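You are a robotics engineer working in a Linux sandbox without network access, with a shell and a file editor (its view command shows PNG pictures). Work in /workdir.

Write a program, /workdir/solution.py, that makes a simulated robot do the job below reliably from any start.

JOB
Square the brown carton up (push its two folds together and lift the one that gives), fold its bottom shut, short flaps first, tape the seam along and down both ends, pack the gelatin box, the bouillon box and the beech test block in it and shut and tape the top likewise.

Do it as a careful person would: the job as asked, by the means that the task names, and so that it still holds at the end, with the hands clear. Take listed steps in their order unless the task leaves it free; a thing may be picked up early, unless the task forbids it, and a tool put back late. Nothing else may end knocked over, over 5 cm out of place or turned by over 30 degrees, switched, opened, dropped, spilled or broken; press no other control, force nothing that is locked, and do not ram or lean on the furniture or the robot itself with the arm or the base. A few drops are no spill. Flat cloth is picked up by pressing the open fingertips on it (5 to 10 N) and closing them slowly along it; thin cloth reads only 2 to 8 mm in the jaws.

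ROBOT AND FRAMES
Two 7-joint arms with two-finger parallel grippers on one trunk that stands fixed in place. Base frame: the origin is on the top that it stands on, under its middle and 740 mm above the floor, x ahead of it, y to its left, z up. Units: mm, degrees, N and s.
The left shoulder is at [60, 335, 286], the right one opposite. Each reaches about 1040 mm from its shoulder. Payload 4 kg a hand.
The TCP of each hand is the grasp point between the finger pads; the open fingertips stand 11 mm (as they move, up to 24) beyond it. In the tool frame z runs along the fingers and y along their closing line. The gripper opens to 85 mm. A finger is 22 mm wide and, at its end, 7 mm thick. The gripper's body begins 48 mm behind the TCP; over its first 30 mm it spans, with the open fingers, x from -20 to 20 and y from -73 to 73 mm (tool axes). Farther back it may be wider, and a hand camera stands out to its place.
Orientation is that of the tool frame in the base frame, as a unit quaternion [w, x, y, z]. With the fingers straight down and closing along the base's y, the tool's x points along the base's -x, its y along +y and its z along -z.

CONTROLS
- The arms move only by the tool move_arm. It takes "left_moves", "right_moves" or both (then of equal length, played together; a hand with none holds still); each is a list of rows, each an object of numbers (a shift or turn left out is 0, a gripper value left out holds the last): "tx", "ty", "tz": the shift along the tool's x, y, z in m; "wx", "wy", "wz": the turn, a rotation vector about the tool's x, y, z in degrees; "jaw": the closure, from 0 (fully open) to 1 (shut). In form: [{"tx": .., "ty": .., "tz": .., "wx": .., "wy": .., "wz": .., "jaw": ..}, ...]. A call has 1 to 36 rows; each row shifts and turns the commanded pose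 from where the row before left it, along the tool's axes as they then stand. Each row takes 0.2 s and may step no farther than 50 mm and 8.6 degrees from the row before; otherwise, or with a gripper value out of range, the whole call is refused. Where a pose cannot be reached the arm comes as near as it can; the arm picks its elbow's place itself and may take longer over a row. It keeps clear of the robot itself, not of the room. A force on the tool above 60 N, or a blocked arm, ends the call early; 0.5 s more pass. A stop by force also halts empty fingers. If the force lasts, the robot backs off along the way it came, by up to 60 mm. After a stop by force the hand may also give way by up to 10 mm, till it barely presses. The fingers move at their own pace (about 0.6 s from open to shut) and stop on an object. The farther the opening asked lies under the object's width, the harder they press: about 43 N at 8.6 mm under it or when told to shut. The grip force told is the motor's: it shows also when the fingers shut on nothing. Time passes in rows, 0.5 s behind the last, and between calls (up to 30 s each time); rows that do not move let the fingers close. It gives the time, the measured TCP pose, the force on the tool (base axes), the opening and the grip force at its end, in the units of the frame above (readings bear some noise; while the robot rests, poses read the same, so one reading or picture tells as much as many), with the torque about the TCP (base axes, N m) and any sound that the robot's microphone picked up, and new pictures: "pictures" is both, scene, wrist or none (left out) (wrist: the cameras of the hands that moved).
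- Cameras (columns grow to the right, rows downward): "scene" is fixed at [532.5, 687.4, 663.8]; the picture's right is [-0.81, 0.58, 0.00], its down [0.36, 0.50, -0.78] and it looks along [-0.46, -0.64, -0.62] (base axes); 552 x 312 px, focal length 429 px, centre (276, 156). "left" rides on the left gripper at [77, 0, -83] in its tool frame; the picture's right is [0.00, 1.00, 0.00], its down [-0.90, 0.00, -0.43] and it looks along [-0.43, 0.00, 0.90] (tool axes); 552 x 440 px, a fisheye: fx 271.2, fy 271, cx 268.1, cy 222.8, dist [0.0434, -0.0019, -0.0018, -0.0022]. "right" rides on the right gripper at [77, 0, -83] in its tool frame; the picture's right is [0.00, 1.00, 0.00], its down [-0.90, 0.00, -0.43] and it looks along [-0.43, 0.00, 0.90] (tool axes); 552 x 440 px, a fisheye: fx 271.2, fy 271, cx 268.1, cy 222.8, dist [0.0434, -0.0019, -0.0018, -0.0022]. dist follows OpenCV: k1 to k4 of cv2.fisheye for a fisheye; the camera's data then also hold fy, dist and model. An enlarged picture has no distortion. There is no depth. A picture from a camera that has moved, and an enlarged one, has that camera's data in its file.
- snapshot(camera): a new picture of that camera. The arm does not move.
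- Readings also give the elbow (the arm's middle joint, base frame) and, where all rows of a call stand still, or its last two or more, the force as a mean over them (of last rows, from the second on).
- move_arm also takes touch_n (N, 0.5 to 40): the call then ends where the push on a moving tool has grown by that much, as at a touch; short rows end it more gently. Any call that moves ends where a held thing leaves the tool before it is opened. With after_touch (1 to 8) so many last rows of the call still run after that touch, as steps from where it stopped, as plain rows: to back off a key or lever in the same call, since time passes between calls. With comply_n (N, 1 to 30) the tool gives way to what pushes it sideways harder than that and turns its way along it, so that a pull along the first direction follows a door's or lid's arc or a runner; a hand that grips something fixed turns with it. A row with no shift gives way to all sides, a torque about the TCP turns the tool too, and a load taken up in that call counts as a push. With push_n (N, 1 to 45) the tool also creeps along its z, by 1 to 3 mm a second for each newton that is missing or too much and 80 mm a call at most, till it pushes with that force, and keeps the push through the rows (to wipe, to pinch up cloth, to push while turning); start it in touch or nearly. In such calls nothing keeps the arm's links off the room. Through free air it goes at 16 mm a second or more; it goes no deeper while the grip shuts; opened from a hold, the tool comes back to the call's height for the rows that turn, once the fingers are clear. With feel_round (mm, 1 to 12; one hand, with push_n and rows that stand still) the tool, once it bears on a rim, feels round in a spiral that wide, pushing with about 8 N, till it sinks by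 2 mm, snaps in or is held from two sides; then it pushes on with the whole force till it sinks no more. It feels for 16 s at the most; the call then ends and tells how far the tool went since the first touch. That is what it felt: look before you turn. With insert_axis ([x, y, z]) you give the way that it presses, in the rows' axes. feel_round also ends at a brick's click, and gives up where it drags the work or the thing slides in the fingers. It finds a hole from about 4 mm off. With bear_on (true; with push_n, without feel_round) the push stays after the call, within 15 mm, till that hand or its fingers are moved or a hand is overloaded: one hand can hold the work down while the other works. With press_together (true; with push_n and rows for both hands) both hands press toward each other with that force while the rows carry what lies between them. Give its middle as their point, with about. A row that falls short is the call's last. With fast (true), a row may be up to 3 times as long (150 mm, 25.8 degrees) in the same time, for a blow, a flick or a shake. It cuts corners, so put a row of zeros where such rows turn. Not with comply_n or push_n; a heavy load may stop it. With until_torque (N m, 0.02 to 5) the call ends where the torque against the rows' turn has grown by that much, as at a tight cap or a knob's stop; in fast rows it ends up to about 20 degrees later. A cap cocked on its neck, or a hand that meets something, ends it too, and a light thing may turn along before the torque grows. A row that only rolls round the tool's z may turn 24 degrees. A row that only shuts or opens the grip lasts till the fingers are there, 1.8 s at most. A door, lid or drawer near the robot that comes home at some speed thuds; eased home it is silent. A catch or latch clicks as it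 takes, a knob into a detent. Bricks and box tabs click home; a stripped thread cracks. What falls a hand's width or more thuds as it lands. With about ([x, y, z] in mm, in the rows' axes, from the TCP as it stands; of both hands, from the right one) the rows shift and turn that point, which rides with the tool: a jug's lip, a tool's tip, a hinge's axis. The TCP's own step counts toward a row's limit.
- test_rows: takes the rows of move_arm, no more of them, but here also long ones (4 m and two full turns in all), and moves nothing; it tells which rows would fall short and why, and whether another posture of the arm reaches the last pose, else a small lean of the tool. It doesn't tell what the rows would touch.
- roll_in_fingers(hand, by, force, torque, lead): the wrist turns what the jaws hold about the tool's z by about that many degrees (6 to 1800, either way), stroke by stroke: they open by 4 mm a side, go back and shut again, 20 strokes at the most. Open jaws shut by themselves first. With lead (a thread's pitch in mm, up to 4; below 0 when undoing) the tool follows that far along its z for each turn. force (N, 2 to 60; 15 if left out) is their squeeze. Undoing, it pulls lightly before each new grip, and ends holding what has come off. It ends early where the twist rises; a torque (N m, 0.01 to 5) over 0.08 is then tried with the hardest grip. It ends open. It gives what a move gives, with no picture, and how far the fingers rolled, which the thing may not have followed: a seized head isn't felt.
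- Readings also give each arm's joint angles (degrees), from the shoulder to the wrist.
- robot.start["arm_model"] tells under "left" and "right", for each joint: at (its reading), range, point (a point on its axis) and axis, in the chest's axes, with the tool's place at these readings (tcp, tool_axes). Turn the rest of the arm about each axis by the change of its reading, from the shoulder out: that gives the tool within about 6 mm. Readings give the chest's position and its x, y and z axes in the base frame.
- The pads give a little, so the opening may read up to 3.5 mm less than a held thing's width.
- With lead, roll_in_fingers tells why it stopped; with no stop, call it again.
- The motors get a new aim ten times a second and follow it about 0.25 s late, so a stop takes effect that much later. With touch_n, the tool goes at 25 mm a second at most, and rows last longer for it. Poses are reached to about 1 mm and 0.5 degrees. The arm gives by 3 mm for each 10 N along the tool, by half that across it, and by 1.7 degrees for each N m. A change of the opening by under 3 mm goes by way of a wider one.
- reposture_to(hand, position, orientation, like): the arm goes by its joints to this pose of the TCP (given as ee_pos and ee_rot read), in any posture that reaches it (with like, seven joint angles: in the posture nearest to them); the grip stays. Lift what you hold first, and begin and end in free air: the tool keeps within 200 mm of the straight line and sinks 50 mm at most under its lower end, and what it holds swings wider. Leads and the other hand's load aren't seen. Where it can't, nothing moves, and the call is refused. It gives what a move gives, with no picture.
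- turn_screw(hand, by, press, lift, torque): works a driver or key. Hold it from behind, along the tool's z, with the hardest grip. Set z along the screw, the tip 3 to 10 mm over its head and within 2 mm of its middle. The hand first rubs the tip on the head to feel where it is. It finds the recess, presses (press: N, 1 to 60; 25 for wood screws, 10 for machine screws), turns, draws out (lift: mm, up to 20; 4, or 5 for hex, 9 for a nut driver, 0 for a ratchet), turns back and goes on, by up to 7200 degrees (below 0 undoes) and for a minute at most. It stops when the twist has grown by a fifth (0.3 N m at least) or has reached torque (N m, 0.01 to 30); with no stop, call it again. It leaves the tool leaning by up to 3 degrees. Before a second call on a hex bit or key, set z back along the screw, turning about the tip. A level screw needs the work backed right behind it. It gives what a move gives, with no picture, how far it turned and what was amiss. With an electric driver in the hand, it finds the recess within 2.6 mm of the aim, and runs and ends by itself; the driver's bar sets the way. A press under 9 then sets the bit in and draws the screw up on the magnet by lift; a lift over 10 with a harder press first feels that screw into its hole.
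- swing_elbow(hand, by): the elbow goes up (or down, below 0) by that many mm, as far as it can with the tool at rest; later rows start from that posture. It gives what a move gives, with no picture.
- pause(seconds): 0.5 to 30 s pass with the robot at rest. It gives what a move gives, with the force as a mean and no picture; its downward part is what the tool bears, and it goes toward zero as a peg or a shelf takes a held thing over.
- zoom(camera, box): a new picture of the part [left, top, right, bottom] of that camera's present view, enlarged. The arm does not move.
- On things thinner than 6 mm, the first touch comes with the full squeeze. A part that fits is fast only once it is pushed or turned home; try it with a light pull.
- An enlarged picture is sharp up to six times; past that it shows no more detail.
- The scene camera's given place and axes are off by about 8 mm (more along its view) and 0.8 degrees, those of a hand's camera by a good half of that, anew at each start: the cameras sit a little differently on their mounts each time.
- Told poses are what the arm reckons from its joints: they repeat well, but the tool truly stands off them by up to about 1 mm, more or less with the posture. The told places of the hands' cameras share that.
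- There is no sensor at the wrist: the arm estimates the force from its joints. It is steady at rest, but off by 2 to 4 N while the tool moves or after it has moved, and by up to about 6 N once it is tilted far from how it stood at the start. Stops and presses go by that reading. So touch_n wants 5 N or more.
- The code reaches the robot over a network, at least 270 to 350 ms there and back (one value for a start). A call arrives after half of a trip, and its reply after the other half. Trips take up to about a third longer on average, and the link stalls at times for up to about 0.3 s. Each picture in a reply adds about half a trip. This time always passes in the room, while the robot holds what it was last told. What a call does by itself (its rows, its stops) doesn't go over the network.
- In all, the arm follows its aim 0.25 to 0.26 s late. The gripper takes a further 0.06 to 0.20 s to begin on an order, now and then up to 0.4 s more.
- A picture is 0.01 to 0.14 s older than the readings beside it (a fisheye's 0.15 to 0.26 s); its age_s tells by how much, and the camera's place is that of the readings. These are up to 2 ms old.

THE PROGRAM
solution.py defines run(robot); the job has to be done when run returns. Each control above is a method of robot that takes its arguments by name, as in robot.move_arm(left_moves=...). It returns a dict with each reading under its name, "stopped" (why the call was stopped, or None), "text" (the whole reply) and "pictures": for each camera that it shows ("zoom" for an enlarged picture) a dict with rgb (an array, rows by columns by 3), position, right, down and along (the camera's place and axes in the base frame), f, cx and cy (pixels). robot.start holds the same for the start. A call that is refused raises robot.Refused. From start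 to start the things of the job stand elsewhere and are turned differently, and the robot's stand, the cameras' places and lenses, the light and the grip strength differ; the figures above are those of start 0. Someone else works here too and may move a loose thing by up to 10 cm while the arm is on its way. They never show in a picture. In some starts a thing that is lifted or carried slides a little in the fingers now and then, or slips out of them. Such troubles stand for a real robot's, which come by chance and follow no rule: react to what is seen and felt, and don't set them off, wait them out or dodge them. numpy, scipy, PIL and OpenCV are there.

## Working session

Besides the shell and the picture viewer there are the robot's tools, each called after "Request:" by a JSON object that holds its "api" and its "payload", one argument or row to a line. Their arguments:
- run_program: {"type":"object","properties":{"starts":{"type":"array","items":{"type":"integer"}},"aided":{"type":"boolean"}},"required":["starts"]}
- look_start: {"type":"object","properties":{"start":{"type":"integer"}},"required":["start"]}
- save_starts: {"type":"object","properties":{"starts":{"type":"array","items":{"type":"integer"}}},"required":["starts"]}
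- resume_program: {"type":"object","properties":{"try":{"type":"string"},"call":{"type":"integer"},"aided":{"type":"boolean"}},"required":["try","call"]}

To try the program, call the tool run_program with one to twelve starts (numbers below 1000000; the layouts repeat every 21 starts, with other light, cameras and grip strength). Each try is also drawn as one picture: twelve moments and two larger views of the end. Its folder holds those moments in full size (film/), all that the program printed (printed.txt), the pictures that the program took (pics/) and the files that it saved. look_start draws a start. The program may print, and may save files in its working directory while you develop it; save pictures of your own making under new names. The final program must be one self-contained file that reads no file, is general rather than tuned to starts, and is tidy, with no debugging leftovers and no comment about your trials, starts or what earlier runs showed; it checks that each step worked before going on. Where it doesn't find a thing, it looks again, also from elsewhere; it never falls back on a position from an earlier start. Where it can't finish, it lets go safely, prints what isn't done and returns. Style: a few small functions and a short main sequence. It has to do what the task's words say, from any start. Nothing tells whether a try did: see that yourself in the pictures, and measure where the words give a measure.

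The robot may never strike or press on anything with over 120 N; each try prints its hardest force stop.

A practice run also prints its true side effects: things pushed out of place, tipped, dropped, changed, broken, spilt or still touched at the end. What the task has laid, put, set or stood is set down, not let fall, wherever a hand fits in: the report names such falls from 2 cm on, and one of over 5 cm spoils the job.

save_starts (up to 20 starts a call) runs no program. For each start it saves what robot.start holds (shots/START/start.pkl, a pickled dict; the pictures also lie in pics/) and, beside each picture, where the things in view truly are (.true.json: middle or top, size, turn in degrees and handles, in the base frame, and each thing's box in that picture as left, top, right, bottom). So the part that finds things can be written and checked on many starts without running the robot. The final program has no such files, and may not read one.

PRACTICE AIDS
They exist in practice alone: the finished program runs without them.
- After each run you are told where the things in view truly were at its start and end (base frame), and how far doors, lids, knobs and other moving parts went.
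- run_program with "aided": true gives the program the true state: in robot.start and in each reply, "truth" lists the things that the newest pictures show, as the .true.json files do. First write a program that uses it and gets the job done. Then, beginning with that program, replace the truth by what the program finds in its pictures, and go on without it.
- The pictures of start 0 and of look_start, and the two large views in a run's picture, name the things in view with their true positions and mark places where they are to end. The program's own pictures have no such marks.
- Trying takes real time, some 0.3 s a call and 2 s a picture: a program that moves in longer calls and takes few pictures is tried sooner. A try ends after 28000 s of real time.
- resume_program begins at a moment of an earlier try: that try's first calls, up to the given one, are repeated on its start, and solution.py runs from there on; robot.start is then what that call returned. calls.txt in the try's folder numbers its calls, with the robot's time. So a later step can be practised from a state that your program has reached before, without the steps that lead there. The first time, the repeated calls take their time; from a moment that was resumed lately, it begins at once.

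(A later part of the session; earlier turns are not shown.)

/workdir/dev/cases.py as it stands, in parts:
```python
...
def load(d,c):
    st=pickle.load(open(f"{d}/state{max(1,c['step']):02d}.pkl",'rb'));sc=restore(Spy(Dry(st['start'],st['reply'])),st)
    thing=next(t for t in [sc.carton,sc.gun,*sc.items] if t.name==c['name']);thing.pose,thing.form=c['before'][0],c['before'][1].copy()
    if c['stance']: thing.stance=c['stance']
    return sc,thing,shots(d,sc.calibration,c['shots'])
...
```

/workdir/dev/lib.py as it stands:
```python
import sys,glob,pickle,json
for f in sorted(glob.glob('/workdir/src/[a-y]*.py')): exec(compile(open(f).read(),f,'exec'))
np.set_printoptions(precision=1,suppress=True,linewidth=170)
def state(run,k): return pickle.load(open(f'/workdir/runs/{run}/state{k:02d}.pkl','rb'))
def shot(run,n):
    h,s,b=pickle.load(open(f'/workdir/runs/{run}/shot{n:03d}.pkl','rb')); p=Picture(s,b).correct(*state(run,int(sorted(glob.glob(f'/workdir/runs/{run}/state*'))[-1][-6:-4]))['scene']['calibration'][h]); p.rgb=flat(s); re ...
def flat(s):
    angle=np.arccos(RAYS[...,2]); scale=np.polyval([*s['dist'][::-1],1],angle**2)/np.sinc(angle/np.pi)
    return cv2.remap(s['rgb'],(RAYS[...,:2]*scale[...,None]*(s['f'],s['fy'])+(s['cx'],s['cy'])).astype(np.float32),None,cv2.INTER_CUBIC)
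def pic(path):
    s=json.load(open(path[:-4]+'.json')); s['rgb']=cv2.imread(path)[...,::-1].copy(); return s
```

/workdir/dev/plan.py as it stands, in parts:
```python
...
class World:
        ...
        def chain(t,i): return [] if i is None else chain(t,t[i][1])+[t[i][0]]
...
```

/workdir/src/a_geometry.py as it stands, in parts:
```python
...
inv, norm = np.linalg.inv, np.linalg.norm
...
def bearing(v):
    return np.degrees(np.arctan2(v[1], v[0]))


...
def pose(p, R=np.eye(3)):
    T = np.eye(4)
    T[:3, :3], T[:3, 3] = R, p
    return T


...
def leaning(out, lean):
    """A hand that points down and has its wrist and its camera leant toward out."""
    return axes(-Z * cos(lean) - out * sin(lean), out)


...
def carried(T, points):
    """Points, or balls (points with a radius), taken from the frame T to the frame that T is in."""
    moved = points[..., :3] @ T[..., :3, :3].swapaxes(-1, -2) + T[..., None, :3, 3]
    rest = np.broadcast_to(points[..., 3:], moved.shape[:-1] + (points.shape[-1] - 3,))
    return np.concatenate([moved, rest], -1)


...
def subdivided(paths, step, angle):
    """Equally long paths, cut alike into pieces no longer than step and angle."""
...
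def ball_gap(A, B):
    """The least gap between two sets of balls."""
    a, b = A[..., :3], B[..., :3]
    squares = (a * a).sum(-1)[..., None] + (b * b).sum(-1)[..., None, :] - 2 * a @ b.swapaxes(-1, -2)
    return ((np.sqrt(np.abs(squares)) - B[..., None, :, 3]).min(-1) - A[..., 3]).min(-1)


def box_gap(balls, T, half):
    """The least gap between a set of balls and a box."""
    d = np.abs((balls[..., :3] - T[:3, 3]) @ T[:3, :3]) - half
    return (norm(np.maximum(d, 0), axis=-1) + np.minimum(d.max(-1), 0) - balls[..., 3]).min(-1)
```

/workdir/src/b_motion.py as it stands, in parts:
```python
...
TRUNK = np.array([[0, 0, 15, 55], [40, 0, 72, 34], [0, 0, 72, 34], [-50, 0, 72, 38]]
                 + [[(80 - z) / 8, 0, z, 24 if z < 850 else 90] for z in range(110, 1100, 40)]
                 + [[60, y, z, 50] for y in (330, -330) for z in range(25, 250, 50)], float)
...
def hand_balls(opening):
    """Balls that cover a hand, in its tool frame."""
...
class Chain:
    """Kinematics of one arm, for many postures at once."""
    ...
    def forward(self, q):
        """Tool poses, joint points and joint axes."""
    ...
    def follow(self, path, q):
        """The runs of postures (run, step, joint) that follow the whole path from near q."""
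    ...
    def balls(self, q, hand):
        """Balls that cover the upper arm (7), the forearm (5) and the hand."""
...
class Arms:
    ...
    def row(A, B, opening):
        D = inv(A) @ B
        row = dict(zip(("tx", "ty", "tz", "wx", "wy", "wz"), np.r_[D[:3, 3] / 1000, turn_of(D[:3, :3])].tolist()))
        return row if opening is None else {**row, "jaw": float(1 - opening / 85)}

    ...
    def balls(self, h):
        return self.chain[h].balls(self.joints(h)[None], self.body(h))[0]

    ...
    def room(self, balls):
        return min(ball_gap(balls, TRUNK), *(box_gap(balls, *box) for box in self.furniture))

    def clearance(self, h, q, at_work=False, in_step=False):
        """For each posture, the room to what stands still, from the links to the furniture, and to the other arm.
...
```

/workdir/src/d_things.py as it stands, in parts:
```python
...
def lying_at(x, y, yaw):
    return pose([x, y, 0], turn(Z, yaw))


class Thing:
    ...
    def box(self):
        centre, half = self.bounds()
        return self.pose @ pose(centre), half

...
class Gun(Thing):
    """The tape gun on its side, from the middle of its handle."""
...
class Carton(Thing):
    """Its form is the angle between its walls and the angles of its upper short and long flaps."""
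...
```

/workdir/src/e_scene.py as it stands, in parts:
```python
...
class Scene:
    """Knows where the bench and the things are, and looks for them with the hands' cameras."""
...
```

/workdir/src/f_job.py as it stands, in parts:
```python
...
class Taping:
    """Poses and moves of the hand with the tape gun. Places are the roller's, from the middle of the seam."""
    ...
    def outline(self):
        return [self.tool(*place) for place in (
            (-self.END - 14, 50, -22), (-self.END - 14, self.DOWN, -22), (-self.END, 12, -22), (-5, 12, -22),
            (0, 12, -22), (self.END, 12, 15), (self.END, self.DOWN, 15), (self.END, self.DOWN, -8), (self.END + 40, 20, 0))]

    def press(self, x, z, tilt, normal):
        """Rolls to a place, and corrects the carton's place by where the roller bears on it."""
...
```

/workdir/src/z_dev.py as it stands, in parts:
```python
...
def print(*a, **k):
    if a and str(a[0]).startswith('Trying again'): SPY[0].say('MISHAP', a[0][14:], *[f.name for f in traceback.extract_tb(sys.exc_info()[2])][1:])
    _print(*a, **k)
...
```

```bash
cd /workdir; sed -n '/STEP 2/,$p' runs/056_start2/log.txt | sed -E 's/ +/ /g; s/it found no way there; nothing moved//' | cut -c1-120 | grep -v -e File -e '~' | head -50
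```

```text
STEP 2 move the bouillon box out of the way: call 38 clock 124 real 220
 #39 t=133 hop l[349 420 380] q=[-121 -20 -75 93 -19 92 1] off=2 
 #40 t=135 l[349.4 420.1 379.9] F[-1 0 -1] w=85.3/0 r[ 349.7 -420.1 380.4] F[ 2 -2 1] w=85.3/0
 #41 t=142 hop r[ 394 -182 339] q=[-30 12 -63 94 10 77 -14] off=3 
 #42 t=146 hop r[ 60 140 142] q=[ 58 44 -54 95 39 62 -29] off=2 
see bouillon box [43] ok=True q=[0.9, 0.0] 0.1s at [ 62. 138.5] -85.8 [] ERR [ 0.5 -0. ] -0.7 true form []
 #44 t=148 r[ 60.6 140.1 142. ] F[ 2 1 -1] w=77.9/0
 #45 t=154 r[ 61.7 137.9 31.7] F[ 1 0 -1] w=77.9/0
 #46 t=156 r[ 61.8 137.8 31.7] F[ 2 1 -1] w=50.0/0
 #47 t=157 r[ 61.9 137.8 31.7] F[ 2 1 -1] w=46.2/0
 #48 t=159 r[ 61.8 137.7 31.8] F[ 2 1 -1] w=44.9/3
 #49 t=161 r[ 61.9 137.7 32. ] F[2 0 0] w=43.5/9
 #50 t=163 r[ 62.2 138.5 141.8] F[ 1 0 -2] w=43.5/9
 #51 t=166 hop r[-29 154 176] q=[ 70 47 -61 86 45 75 0] off=1 
 REFUSED right [-32. 224. 142.] [ 69. 64. -76. 74. 61. 85. 87.] 
 #52 t=169 hop r[-35 189 160] q=[ 70 54 -66 80 52 79 44] off=1 
 REFUSED right [-32. 224. 142.] [ 69. 64. -76. 74. 61. 85. 87.] 
 #53 t=172 hop r[-35 207 152] q=[ 70 58 -69 77 55 81 66] off=3 
 REFUSED right [-32. 224. 142.] [ 69. 64. -76. 74. 61. 85. 87.] 
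 #54 t=174 hop r[-34 215 148] q=[ 70 60 -70 75 56 82 77] off=3 
 REFUSED right [-32. 224. 142.] [ 69. 64. -76. 74. 61. 85. 87.] 
 REFUSED right [-33. 220. 145.] [ 69. 63. -75. 75. 60. 84. 81.] 
 REFUSED right [-32. 224. 142.] [ 69. 64. -76. 74. 61. 85. 87.] 
 REFUSED right [-33. 220. 145.] [ 69. 62. -73. 75. 59. 83. 82.] 
 REFUSED right [-32. 224. 142.] [ 69. 64. -76. 74. 61. 85. 87.] 
 REFUSED right [-33. 220. 145.] [ 69. 62. -73. 75. 59. 83. 82.] 
MISHAP the right arm finds no way. set_aside shift_item put_down reach travel
 #55 t=178 l[349.8 420. 450.4] F[ 0 -1 -2] w=85.3/0
 #56 t=182 hop l[350 420 380] q=[ -93 20 -100 93 20 91 -52] off=2 
 #57 t=185 hop r[ 61 124 207] q=[ 64 44 -58 83 40 86 53] off=1 stopped (right hand): the held thing left the tool; the c
Traceback (most recent call last):
<run_path>.Failed: the bouillon box left the fingers
```

```bash
cd /workdir; cat > dev/lg.sh <<'E'
#!/bin/bash
# lg.sh RUN [from-step] [hops] : compact log
sed -n "/STEP ${2:-}/,\$p" /workdir/runs/$1/log.txt | if [ -z "$3" ]; then grep -v ' hop .*off=[0-9] $'; else cat; fi | grep -E '^( +#|  REF|[A-Za-z<])' | grep -v '^Traceback' | sed -E 's/stopped in row ([0-9]+) \((.)[a-z]* hand\): the force on the tool changed.*/TOUCH \2\1/; s/true form/true/; s/ +/ /g; s/\[ /[/g; s/ \]/]/g; s/ok=True //; s/ [0-9.]+s at/ at/; s/hardest press.*//; s/it found no way there; nothing moved//; s/; the c[a-z ]*$//; s/ true \[\]//; s/stops so far.*//' | cut -c1-160
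E
dev/lg.sh 056_start1 3 | head -42
```

```text
STEP 3 move the beech test block out of the way: call 56 clock 199 real 327
STEP 4 bring the carton within reach: call 56 clock 199 real 327
 #60 t=211 l[350.2 420. 380.4] F[0 0 -2] w=84.8/0 r[349.7 -419.6 380.] F[0 0 2] w=85.1/0
see carton [63] q=[0.98, 0.02] at [141.5 162.] 90.2 [2. 0. 0.] ERR [7. 0.5] 0.2 true [2. 0. 0.]
 #64 t=221 r[142. 157. 31.3] F[0 -1 2] w=85.1/0
 #65 t=223 r[142.4 157.1 22.7] F[-1 -3 19] w=85.5/1
 #66 t=228 r[212.6 6.6 21.4] F[-5 6 16] w=87.5/4
 #67 t=229 r[212.8 1.1 47.7] F[-1 -2 1] w=85.1/0 stopped in row 3 (right hand): the held thing left the tool
 #68 t=230 r[216.3 -1.2 114.3] F[-2 0 0] w=85.1/0
see carton [70, 72] q=[0.97, 0.02] at [218. 3.5] 91.2 [2. 0. 0.] ERR [0.5 -4.3] 0.2 true [2. 0. 0.]
STEP 5 push the carton open: call 72 clock 241 real 386
 #73 t=244 l[299.1 63.7 442.6] F[0 1 -2] w=0.0/23 r[299.4 -238.9 442.2] F[0 -1 1] w=0.0/25
see carton [76, 77] q=[0.69, 0.02] at [212. 3.5] 89.7 [3. 0. 0.] ERR [0.6 1.7] -1.3 true [2. 0. 0.]
 #78 t=254 l[224.2 214.9 35.1] F[0 -1 -2] w=0.0/24 r[233.7 -207.1 53.3] F[-2 0 5] w=0.3/1 
MISHAP a move ended early (stopped in row 6 (right hand): the force on the tool passed its limit at 67 N (the readings are from after the stop); the commanded p
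 #79 t=255 l[224.1 214.9 35.] F[0 -1 -2] w=11.9/0 
 #80 t=258 l[261. 216.7 94.7] F[0 -1 -1] w=11.9/0 
 #81 t=260 r[272.4 -206. 111.2] F[-3 -3 -2] w=0.0/0 
 #85 t=270 hop l[525 18 524] q=[32 -1 8 95 -33 34 -33] off=15 [46. -2. 22. 95. -31. 35. -34.]
 #88 t=281 l[350.2 419.8 379.8] F[-1 0 -1] w=85.1/0 r[350.1 -420.2 379.7] F[-1 0 0] w=85.1/0 
see carton [90, 92, 94, 96, 99, 101, 103, 105] q=[0.96, 0.01] at [215.5 2.] 91.0 [2. 0. 0.] ERR [-1. -1.8] -0.0 true [2. 0. 0.]
see tape gun [90, 92, 94, 96, 99, 101, 103, 105] q=[0.8, -0.19] at [182.5 533.4] -170.0 [] ERR [0.4 1.1] 0.0
see gelatin box [90, 92, 94, 96, 99, 101, 103, 105] q=[0.87, 0.01] at [9. -207.] -165.2 [] ERR [-2.9 0.7] 1.8
see bouillon box [90, 92, 94, 96, 99, 101, 103, 105] q=[0.8, 0.0] at [-62. -97.5] 90.2 [] ERR [-0.5 -2.] 0.2
see beech test block [90, 92, 94, 96, 99, 101, 103, 105] ok=False q=[0.48, 0.26] 1.5s
see beech test block [108, 110, 112, 114] q=[0.82, 0.33] at [89.5 885.5] -5.3 [] ERR [1090.1 81.5] -96.2
 #115 t=371 l[338.9 148.6 379.7] F[0 0 -1] w=0.0/22 r[350. -420. 380.2] F[0 0 0] w=0.0/25 
see carton [118, 119] q=[0.68, 0.02] at [213. 3.5] 89.7 [2.5 0. 0.] ERR [0.6 0.7] -1.3 true [2. 0. 0.]
 #120 t=383 l[223. 213.1 38.9] F[1 -1 0] w=0.0/22 r[230.6 -208.8 55.3] F[-2 -2 1] w=3.6/9 
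<run_path>.Failed: a move ended early (stopped in row 6 (right hand): the force on the tool passed its limit at 90 N (the readings are from after the stop); the
```

```bash
cd /workdir; dev/lg.sh 056_start12 10 | grep -v '^see \(gel\|bou\|bee\)' | head -60 | tail -n +5
```

```text
 #216 t=636 l[-315.4 434.4 30.7] F[1 1 2] w=54.0/0
 #217 t=638 l[-315.5 434.5 30.7] F[1 3 1] w=22.0/33
 #218 t=640 l[-315.1 434.9 140.8] F[2 2 -4] w=22.0/33
see carton [220] q=[0.97, -0.04] at [239.5 -91.5] 0.5 [89.2 90. 45.] ERR [-3.5 -0.4] -0.5 true [89. 87.5 44.5]
 #221 t=651 r[307.6 -91.6 193.3] F[-2 -1 10] w=86.8/4
MISHAP the tape gun left the fingers. tape_seam reach travel <genexpr> glide hop reposture check_hold
 #226 t=669 l[213.1 52.3 344.9] F[2 1 1] w=12.0/0
 #227 t=672 l[234. 95.5 395.7] F[2 0 1] w=12.0/0
 #228 t=673 r[323.2 -106.3 215.1] F[-3 0 2] w=85.2/0 stopped in row 5 (right hand): the held thing left the tool
 #229 t=675 r[340.7 -121. 242.2] F[-4 0 0] w=85.2/0
 #233 t=690 l[350.1 420.1 379.7] F[1 1 0] w=85.2/0 r[350.1 -420. 379.8] F[-2 0 0] w=85.2/0
see carton [235, 237, 239, 241, 244, 246, 248, 250] q=[0.96, -0.0] at [268.5 -108.5] -2.5 [87.5 90. 54.] ERR [-2. 1.8] 0.5 true [87.4 88.9 53.]
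see tape gun [235, 237, 239, 241, 244, 246, 248, 250] q=[0.56, 0.16] at [-824.1 518.] -146.0 [] ERR [675.5 947.4] 123.0
 #251 t=758 r[338.6 -148.7 380.1] F[-3 -4 1] w=45.2/0
see carton [254] q=[0.97, -0.11] at [266.5 -110.] -1.8 [87. 90. 54.] ERR [-3.9 0.2] 1.2 true [87.4 88.9 53.]
 #255 t=767 r[267.8 -134.6 216.] F[-4 -2 6] w=44.4/0
 #256 t=768 r[268. -134. 214.] F[-2 -1 2] w=0.0/22
 #257 t=771 r[231.3 -115.1 215.9] F[1 -1 8] w=0.0/22
 #258 t=774 r[232.1 -116.2 219.] F[0 -2 8] w=44.0/0
 #259 t=775 r[229.6 -113.7 283.6] F[-2 1 -1] w=45.2/0
see carton [261, 263] q=[0.97, 0.03] at [264.5 -97.] -1.0 [87.5 90. 65.] ERR [-3.2 0.1] 0.0 true [87.4 90.2 53.]
see carton [266] q=[0.97, 0.02] at [263.5 -98.] 1.5 [85. 90. 67.] ERR [-4.2 -0.9] 2.5 true [87.4 90.2 53.]
 #267 t=795 r[264.5 -117.3 214.3] F[-4 0 30] w=41.6/0
 #268 t=796 r[264.8 -115.1 206.4] F[-4 4 11] w=0.0/23
 #269 t=799 r[234.4 -108.7 208.] F[5 0 14] w=0.0/23
 #270 t=802 r[235.6 -112.1 214.9] F[-2 -5 14] w=42.4/0
 #271 t=803 r[229.9 -108.1 273.3] F[-3 3 -1] w=44.8/0
see carton [273, 275] q=[0.97, 0.03] at [262. -97.] 1.2 [87. 90. 63.5] ERR [-2. 1.1] 0.2 true [87.4 90.2 53.1]
see carton [278] q=[0.97, 0.01] at [260. -98.] 3.2 [85.8 90. 63.5] ERR [-4.1 0.1] 2.2 true [87.4 90.2 53.1]
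 #279 t=823 r[262.9 -117.8 213.9] F[-2 0 27] w=41.6/0
 #280 t=825 r[262.8 -117.2 206.6] F[0 3 6] w=0.0/26
 #281 t=828 r[232.4 -110.2 207.9] F[0 -1 7] w=0.0/26
 #282 t=830 r[233.7 -112.1 214.] F[-3 -3 15] w=42.4/0
 #283 t=832 r[230.4 -108.9 274.3] F[-2 0 -1] w=44.8/0
see carton [285, 287] q=[0.97, 0.03] at [257.5 -97.5] 4.2 [87. 90. 62.5] ERR [-1.6 -1.4] 0.3 true [87.4 89.9 53.2]
<run_path>.Failed: the carton does not turn with the hand
```

```bash
cd /workdir; grep -E '#2(19|2[2-5]) ' runs/056_start12/log.txt | cut -c1-150; dev/lg.sh 056_start14 10 1 | grep -v '^see \(gel\|bou\|bee\)' | cut -c1-130 | tail -n +4 | awk '!/REFUSED/ || c++<8'; python3 - <<'E'
import pickle,cv2,numpy as np
b=[pickle.load(open(f'/workdir/runs/056_start12/shot{n}.pkl','rb'))[1]['rgb'][:330,:,::-1] for n in (239,241)]
import glob
f=[cv2.resize(cv2.imread(sorted(glob.glob(f'/workdir/runs/056_start{s}/film/*'))[-1]),(552,330)) for s in (12,14)]
cv2.imwrite('/tmp/s.png',np.vstack([np.hstack(b),np.hstack(f)]))
E
```

```text
  #219 t=644 hop r[302 -87 306] q=[-119  -25 -134   87  -23  100  -12] off=7 
  #223 t=662 hop l[143 596 134] q=[ -92   40  -58  118 -135  -76   16] off=1 
  #224 t=665 hop l[259 275 238] q=[ -45   44 -105  119 -148  -89    2] off=2 
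  #225 t=668 hop l[214  53 345] q=[ -34   60 -125  118 -147  -61  -23] off=1 
 #180 t=516 l[350.2 419.7 379.5] F[-2 0 -1] w=85.1/0 r[349.7 -420.2 379.8] F[-3 2 -1] w=85.1/0
 #181 t=522 hop r[578 -541 410] q=[-85 7 -59 116 83 -9 -37] off=3 
 #182 t=526 hop r[254 -537 226] q=[-122 7 -29 138 130 -56 -28] off=1 
 #183 t=528 hop r[108 -509 141] q=[-133 26 -2 140 144 -55 -13] off=4 
see tape gun [184] q=[0.85, -0.01] at [109.5 -509.4] 9.5 [] ERR [2. 1.4] 0.5
 #185 t=530 r[107.8 -509.4 140.8] F[-2 0 0] w=54.5/0
 #186 t=536 r[117.7 -507.9 30.4] F[-2 0 0] w=54.5/0
 #187 t=537 r[117.6 -508. 30.7] F[-2 0 0] w=22.1/29
 #188 t=539 r[117.1 -507.8 141.1] F[-2 0 -4] w=22.1/29
 #189 t=547 hop l[230 22 305] q=[56 24 -19 82 14 98 14] off=1 
see carton [190] q=[0.99, 0.01] at [231. 83.5] -89.2 [88.8 90. 42.] ERR [0.3 0.] 0.8 true [89.1 87.5 43.9]
 #191 t=555 l[225.9 19. 192.1] F[-1 4 10] w=86.0/1
 #193 t=567 hop r[327 -342 283] q=[-77 22 -4 142 125 -80 -52] off=1 
 #194 t=570 hop r[304 -173 348] q=[-40 -10 -3 142 118 -81 -69] off=1 
 #195 t=573 hop r[382 10 505] q=[-4 -16 -23 118 101 -42 -89] off=1 
 REFUSED right [396. 185. 806.] [14. 2. -46. 78. 59. 7. -67.] 
 #196 t=576 hop r[416 118 691] q=[2 -7 -36 98 80 -18 -78] off=2 
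 REFUSED right [396. 185. 806.] [14. 2. -46. 78. 59. 7. -67.] 
 #197 t=578 hop r[411 156 761] q=[5 -3 -45 88 66 -5 -69] off=4 
 #198 t=580 hop r[395 188 804] q=[8 2 -53 78 62 8 -69] off=7 
 #199 t=584 hop r[185 267 825] q=[35 19 -66 37 15 57 -44] off=3 
 REFUSED right [234. 198. 451.] [51. 60. -67. 2. 10. 117. -75.] 
 #200 t=587 hop r[244 293 642] q=[43 39 -66 20 12 87 -59] off=3 
 REFUSED right [234. 198. 451.] [51. 60. -67. 2. 10. 117. -75.] 
 #201 t=590 hop r[247 286 548] q=[47 50 -64 11 8 102 -67] off=4 
 REFUSED right [234. 198. 451.] [51. 60. -67. 2. 10. 117. -75.] 
 #202 t=591 hop r[245 276 502] q=[48 54 -64 8 7 109 -71] off=4 
 REFUSED right [234. 198. 451.] [51. 60. -67. 2. 10. 117. -75.] 
 REFUSED right [234. 198. 451.] [51. 60. -67. 2. 10. 117. -75.] 
 #203 t=593 hop r[242 270 481] q=[49 57 -63 6 6 112 -73] off=2 
 REFUSED right [234. 198. 451.] [51. 60. -67. 2. 10. 117. -75.] 
MISHAP the right arm finds no way. tape_seam reach travel
 #204 t=596 l[196. -14.9 243.] F[0 2 1] w=85.1/0
 #205 t=600 hop l[209 70 363] q=[94 11 3 97 31 98 -5] off=3 
 #206 t=602 hop l[142 219 638] q=[80 -30 1 67 11 114 28] off=2 
 #207 t=606 hop l[389 397 593] q=[71 -44 56 79 -2 83 24] off=21 [84. -54. 42. 78. 19. 86. 4.]
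 #208 t=611 hop l[350 420 380] q=[76 -18 72 96 17 90 -50] off=4 
 #209 t=617 hop r[308 179 477] q=[38 45 -54 24 7 111 -52] off=1 
 #210 t=622 hop r[216 -134 494] q=[-62 36 -146 94 19 88 -17] off=1 
 #211 t=627 hop r[215 -378 347] q=[-123 45 -137 115 16 88 16] off=3 
 #212 t=630 hop r[117 -508 141] q=[-173 83 -101 137 43 62 52] off=1 
GRIP roller moved [0. 0. 0.] tip 0.0 true centre [87.6 17.6 27.3]
 #214 t=635 r[117.4 -507.9 53.1] F[-2 0 -4] w=22.1/29
 #215 t=638 r[118. -507.8 31.1] F[-1 0 -1] w=22.1/29 TOUCH r10
 #216 t=639 r[118. -507.9 30.3] F[-2 0 1] w=30.8/0
 #217 t=641 r[118. -507.8 141.5] F[-2 0 0] w=30.8/0
 #218 t=646 hop r[350 -420 380] q=[-148 0 -128 93 0 87 -24] off=11 [-159. 1. -139. 94. 0. 87. -24.]
 #219 t=650 hop r[350 -420 380] q=[-120 -18 -77 93 -17 91 -1] off=2 
 #220 t=651 l[350.1 419.8 380.] F[-2 -1 -2] w=85.1/0 r[350.5 -419.9 380.] F[-1 0 -2] w=85.1/0
 #221 t=660 hop l[226 175 450] q=[145 -38 69 84 6 113 102] off=2 
 #223 t=664 hop l[206 160 398] q=[119 20 95 91 -8 112 71] off=4 
 #225 t=668 hop l[254 355 367] q=[70 -34 80 107 -7 94 42] off=0 
 #227 t=675 hop l[339 148 380] q=[50 20 34 76 -14 111 -64] off=1 
 #229 t=678 hop l[350 421 380] q=[76 -18 71 96 18 90 -50] off=4 
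 #230 t=685 hop r[226 -174 450] q=[-35 25 -92 81 -2 113 120] off=2 
 #232 t=692 hop r[206 -159 398] q=[-7 18 -77 88 10 111 22] off=3 
 #234 t=698 hop r[254 -355 367] q=[-104 35 -96 104 -6 94 41] off=0 
 #236 t=706 hop r[339 -148 380] q=[-6 27 -54 74 8 108 -95] off=2 
see carton [222, 224, 226, 228, 231, 233, 235, 237] q=[0.95, -0.01] at [238. 75.5] -85.0 [88. 90. 52.5] ERR [0.8 0.] 0.0 true [87.
see tape gun [222, 224, 226, 228, 231, 233, 235, 237] q=[0.68, -0.04] at [104.5 -510.4] 9.2 [] ERR [-4.3 0.4] 0.3
 #238 t=715 hop r[350 -420 380] q=[-96 16 -98 93 16 89 -48] off=1 
 #239 t=722 hop r[382 -556 170] q=[-93 20 -43 142 62 -16 -18] off=1 
 #240 t=727 hop r[216 -609 126] q=[-118 31 -23 134 126 -39 -6] off=4 
 #241 t=730 hop r[81 -514 142] q=[-142 48 -5 126 151 -72 -7] off=4 
see tape gun [242] q=[0.89, -0.05] at [114. -508.4] 9.7 [] ERR [5.4 0.8] 0.7
 #243 t=732 r[81.5 -514. 141.3] F[-1 -2 -2] w=54.5/0
 #244 t=737 r[90.4 -512.4 31.4] F[-2 0 2] w=54.5/0
 #245 t=739 r[90.4 -512.4 31.2] F[-2 0 2] w=25.3/28
 #246 t=741 r[89.5 -511.9 141.1] F[-1 0 -5] w=25.3/28
 #247 t=746 hop l[243 14 306] q=[66 25 0 80 8 98 18] off=1 
see carton [248] q=[0.98, 0.06] at [239. 75.5] -85.7 [88. 90. 46.5] ERR [0.9 1.] -0.7 true [87.4 88.7 48.2]
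 #249 t=753 l[239.1 8.8 193.2] F[0 1 11] w=86.7/2
 #251 t=772 hop r[171 -582 224] q=[-128 4 -21 134 138 -57 11] off=1 
 #252 t=778 hop r[205 -497 818] q=[-67 -19 41 99 80 -107 42] off=52 [-15. -45. 42. 100. 111. -59. 38.]
 #253 t=784 hop r[369 -231 1102] q=[-2 -19 -11 67 16 0 75] off=50 [-3. -20. -11. 67. 66. -1. 25.]
 #254 t=790 hop r[339 93 938] q=[149 -6 75 39 22 56 12] off=140 [9. 6. -65. 34. 20. 58. 12.]
 #255 t=796 hop r[256 118 905] q=[143 -2 59 38 29 66 -10] off=17 stopped (right hand): the held thing left the tool; the commanded
<run_path>.Failed: the tape gun left the fingers
```

View /tmp/s.png

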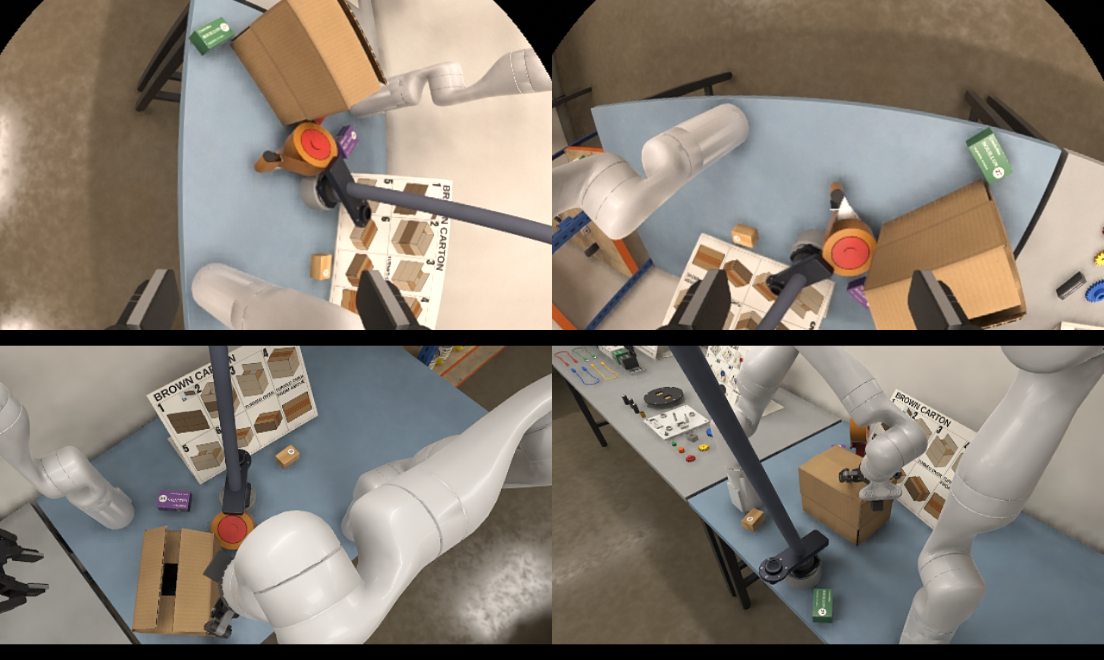

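```bash
cd /workdir; cat > dev/holds.py <<'E'
import re,glob,sys
for f in sorted(sum((glob.glob(f'/workdir/runs/{g}/log.txt') for g in sys.argv[1:]),[])):
    st={};out=[]
    for l in open(f):
        m=re.match(r'\s*#(\d+) t=(\d+)',l)
        if 'left the fingers' in l and l[0] in 'M<' and st:
            h=list(st)[0]; s=st.pop(h); out.append(f"{s['k']} {t-s['t']}s OUT")
        if not m: continue
        t=int(m[2])
        for h,p,o,F in re.findall(r'([lr])\[([^]]*)\] F\[[^]]*\] w=([\d.-]+)/(\d+)',l):
            z=float(p.split()[2]);o=float(o);F=int(F)
            if h not in st and F>6 and 20<o<62 and z<45: st[h]=dict(t=t,z=z,k='gun' if o<30 else 'bou' if o<48 else 'gel' if o<56 else 'blk',last=z)
            elif h in st and F<2 and 'left the tool' not in l: s=st.pop(h); out.append(f"{s['k']} {t-s['t']}s {s['last']-s['z']:+.0f}")
            elif h in st: st[h]['last']=z
    if out: print(f[14:-8],' | '.join(out))
E
python3 dev/holds.py '0[2-5]*'
```

```text
041_start0 gel 10s +0
043_start0 gel 15s +0 | bou 22s +0 | blk 14s +0
046_start0 gun 92s -0 | gel 17s +7
047_start0 gel 18s +0 | bou 14s +0 | blk 20s +0 | gun 101s -0
047_start12 gel 16s +6 | bou 17s +5 | blk 15s +0
047_start2 gel 19s -0 | bou 17s -0 | blk 16s -1
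047_start3 gel 15s +0 | bou 20s -0 | blk 16s -0
048_start0 gun 120s +0
050_start0 gel 18s +0 | bou 12s +0 | blk 23s +0 | gun 72s -0
050_start12 gel 16s -0 | bou 17s +0 | blk 14s -0
050_start2 gel 18s -1 | bou 17s -0 | blk 16s -0
050_start3 gel 15s -0 | bou 20s -0 | blk 17s -0
053_start0 gel 18s +0 | bou 21s -0 | blk 22s +0 | gun 98s +0 | gel 22s +7 | bou 25s +7 | blk 25s +4 | gun 101s -0
053_start12 gel 14s +0 | bou 18s +4 | blk 21s +8 | gun 111s +17 | gel 22s +7 | bou 21s +11 | blk 27s +4 | gun 75s +6 | gun 103s +0
053_start2 gel 23s -0 | bou 2s OUT | bou 20s -0
053_start3 gel 18s +0 | bou 22s +0 | blk 18s -0 | gun 110s -0 | gel 21s +7 | bou 30s +7 | blk 25s +4 | gun 113s +0
056_start1 bou 19s +0
056_start12 gel 19s -0 | bou 18s -0 | blk 21s +0 | gun 30s OUT
056_start14 gel 14s -1 | bou 21s +0 | gun 102s +0 | gun 57s OUT
056_start2 gel 22s -0 | bou 24s OUT
```

```bash
cd /workdir; cat > /tmp/t.py <<'E'
exec(open('/workdir/dev/lib.py').read())
st=state('056_start12',10); ch=Chain(st['start']['arm_model']['left'],np.array(st['start']['chest position']))
grip=pose([28,0,31],leaning(X,-45)); g=Gun(); c=Carton(); c.pose,c.form,c.stance=st['things'][0][:3]
for q in np.linspace([-45,44,-105,119,-148,-89,2],[-34,60,-125,118,-147,-61,-23.],4):
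    T=ch.forward(q[None])[0][0]; G=T@inv(grip); B=carried(G,g.balls())
    print(T[:3,3],'gun x',G[:3,0],'z',G[:3,2],'roller',(G@Gun.ROLLER)[:3,3],'core',(G@Gun.CORE)[:3,3],ball_gap(B,TRUNK).round(),box_gap(B,*c.box()).round())
st=state('056_start2',2); ch=Chain(st['start']['arm_model']['right'],np.array(st['start']['chest position']))
for q in ([70,58,-69,77,55,81,66],[70,60,-70,75,56,82,77],[69,62,-73,75,59,83,82],[69,64,-76,74,61,85,87]):
    B=ch.balls(np.array([q],float),hand_balls(44))[0]; d=norm(B[3:,None,:3]-TRUNK[:,:3],axis=2)-B[3:,3:]-TRUNK[:,3]; i,j=np.unravel_index(d.argmin(),d.shape); print(q,d.min().round(),i+3,B[i+3],TRUNK[j])
E
python3 /tmp/t.py; grep -E '^(22[2-6]) ' runs/056_start12/calls.txt
```

```text
[255.8 278.9 237.8] gun x [-0.3  0.8 -0.6] z [0.  0.6 0.8] roller [225.2 439.  116.5] core [200.6 360.4 205.2] 28.0 222.0
[254.5 194.1 247.8] gun x [-0.3  0.6 -0.7] z [-0.   0.8  0.6] roller [222.8 317.4  89.5] core [197.8 262.6 194.5] 54.0 158.0
[238.  115.5 283.2] gun x [-0.4  0.4 -0.9] z [-0.1  0.9  0.4] roller [195.1 192.3 100. ] core [176.3 165.7 216.6] 120.0 114.0
[211.1  53.1 342.2] gun x [-0.5  0.1 -0.9] z [-0.1  1.   0.2] roller [146.4  79.4 151.4] core [140.7  83.2 272.2] 90.0 50.0
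[70, 58, -69, 77, 55, 81, 66] 54.0 22 [  1.3 222.6 255.3  22. ] [ 60. 330. 225.  50.]
[70, 60, -70, 75, 56, 82, 77] 40.0 22 [  0.1 237.7 248.6  22. ] [ 60. 330. 225.  50.]
[69, 62, -73, 75, 59, 83, 82] 33.0 22 [  1.1 244.9 245.2  22. ] [ 60. 330. 225.  50.]
[69, 64, -76, 74, 61, 85, 87] 33.0 22 [ -5.  250.4 244.3  22. ] [ 60. 330. 225.  50.]
222 651.6 s snapshot
223 662.3 s reposture_to
224 665.4 s reposture_to
225 667.9 s reposture_to
226 669.3 s move_arm
```

```bash
cd /workdir; cat >> dev/lib.py <<'E'
def load(run,k):
    import types
    st=state(run,k); sc=Scene(types.SimpleNamespace(start=st['start'])); a=sc.arms
    a.reply,a.aim,a.furniture=st['reply'],dict(st['aim']),st['furniture']; sc.__dict__.update(st['scene'])
    for t,(T,form,stance,there) in zip(list(a.things),st['things']):
        t.pose,t.form=T,form
        if stance: t.stance=stance
    return sc
def best(arms,h,path,n=150):
    ch=arms.chain[h]; path=subdivided([path],40,10)[0]; runs=ch.follow(path,np.random.RandomState(0).uniform(ch.low,ch.high,(n,7))*0.85)
    if not len(runs): return 0,-99,-99,None
    play=np.minimum(runs-ch.low,ch.high-runs).min((1,2)); room=arms.clearance(h,runs.reshape(-1,7),True,True).reshape(len(runs),-1).min(1)
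    i=np.argmax(np.minimum(play,room/2)); return len(runs),round(play[i]),round(room[i]),runs[i]
E
cat > /tmp/t.py <<'E'
exec(open('/workdir/dev/lib.py').read())
sc=load('056_start14',10); a=sc.arms; a.things=[sc.carton,sc.gun]; a.reply['right_grip_width']=22; sc.carton.form[2]=90
print(sc.bench[0][:2,3],sc.bench[1],bearing(sc.bench[0][:3,0]),a.furniture[-1][0][:3,3])
for x,y,yaw in ((236,88,-90),(236,60,-90),(236,30,-90),(236,0,-90),(236,60,-105),(236,30,-105),(236,0,-105),(236,60,-75),(236,30,-75),(210,60,-90)):
  sc.carton.pose=lying_at(x,y,yaw); row=[]
  for lean,gx in ((45,28),(58,-5),(68,-15),(74,-24)):
    g=pose([gx,0,31],leaning(X,-lean)); a.held['right']=sc.gun,g; r=[]
    for stance in ('inverted','upright'):
        sc.carton.stance=stance; r+=best(a,'right',Taping(sc,g).outline())[1:3]
    row.append(r)
  print(x,y,yaw,*row)
E
OMP_NUM_THREADS=1 python3 /tmp/t.py; python3 - <<'E'
import pickle,cv2,numpy as np
b=[pickle.load(open(f'/workdir/runs/056_start14/shot{n}.pkl','rb'))[1]['rgb'][:,:,::-1] for n in (213,242)]
cv2.imwrite('/tmp/s.png',np.hstack(b))
E
```

```text
[ 276. -124.] [596. 356.   0.] 89.99999999999999 [551.4  -0.8  94.6]
236 88 -90 [3, 33, 17, 38] [4, 67, 20, 64] [8, 101, 18, 92] [9, 91, 15, 92]
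236 60 -90 [8, 18, 20, 46] [8, 76, 23, 78] [11, 89, 20, 66] [10, 78, 18, 50]
236 30 -90 [11, 71, 22, 54] [12, 23, 21, 85] [12, 100, 23, 45] [7, 76, 19, 88]
236 0 -90 [10, 36, 21, 55] [11, 39, 20, 60] [6, 103, 18, 96] [6, 102, 17, 88]
236 60 -105 [15, 50, 11, 30] [10, 34, 6, 24] [10, 33, 2, 4] [7, 17, 1, -8]
236 30 -105 [17, 41, 13, 34] [15, 40, 8, 21] [11, 30, 6, 3] [10, 16, 4, -8]
236 0 -105 [15, 30, 15, 23] [7, 21, 11, 21] [11, 28, 9, 11] [13, 17, 8, 3]
236 60 -75 [-99, -99, 7, -31] [-99, -99, 0, -2] [3, 59, 19, 19] [6, 63, 22, 33]
236 30 -75 [-99, -99, 11, -16] [1, 47, 15, 11] [7, 77, 21, 32] [9, 80, 23, 50]
210 60 -90 [13, 85, 24, 54] [11, 85, 21, 67] [14, 38, 16, 75] [12, 49, 14, 32]
```

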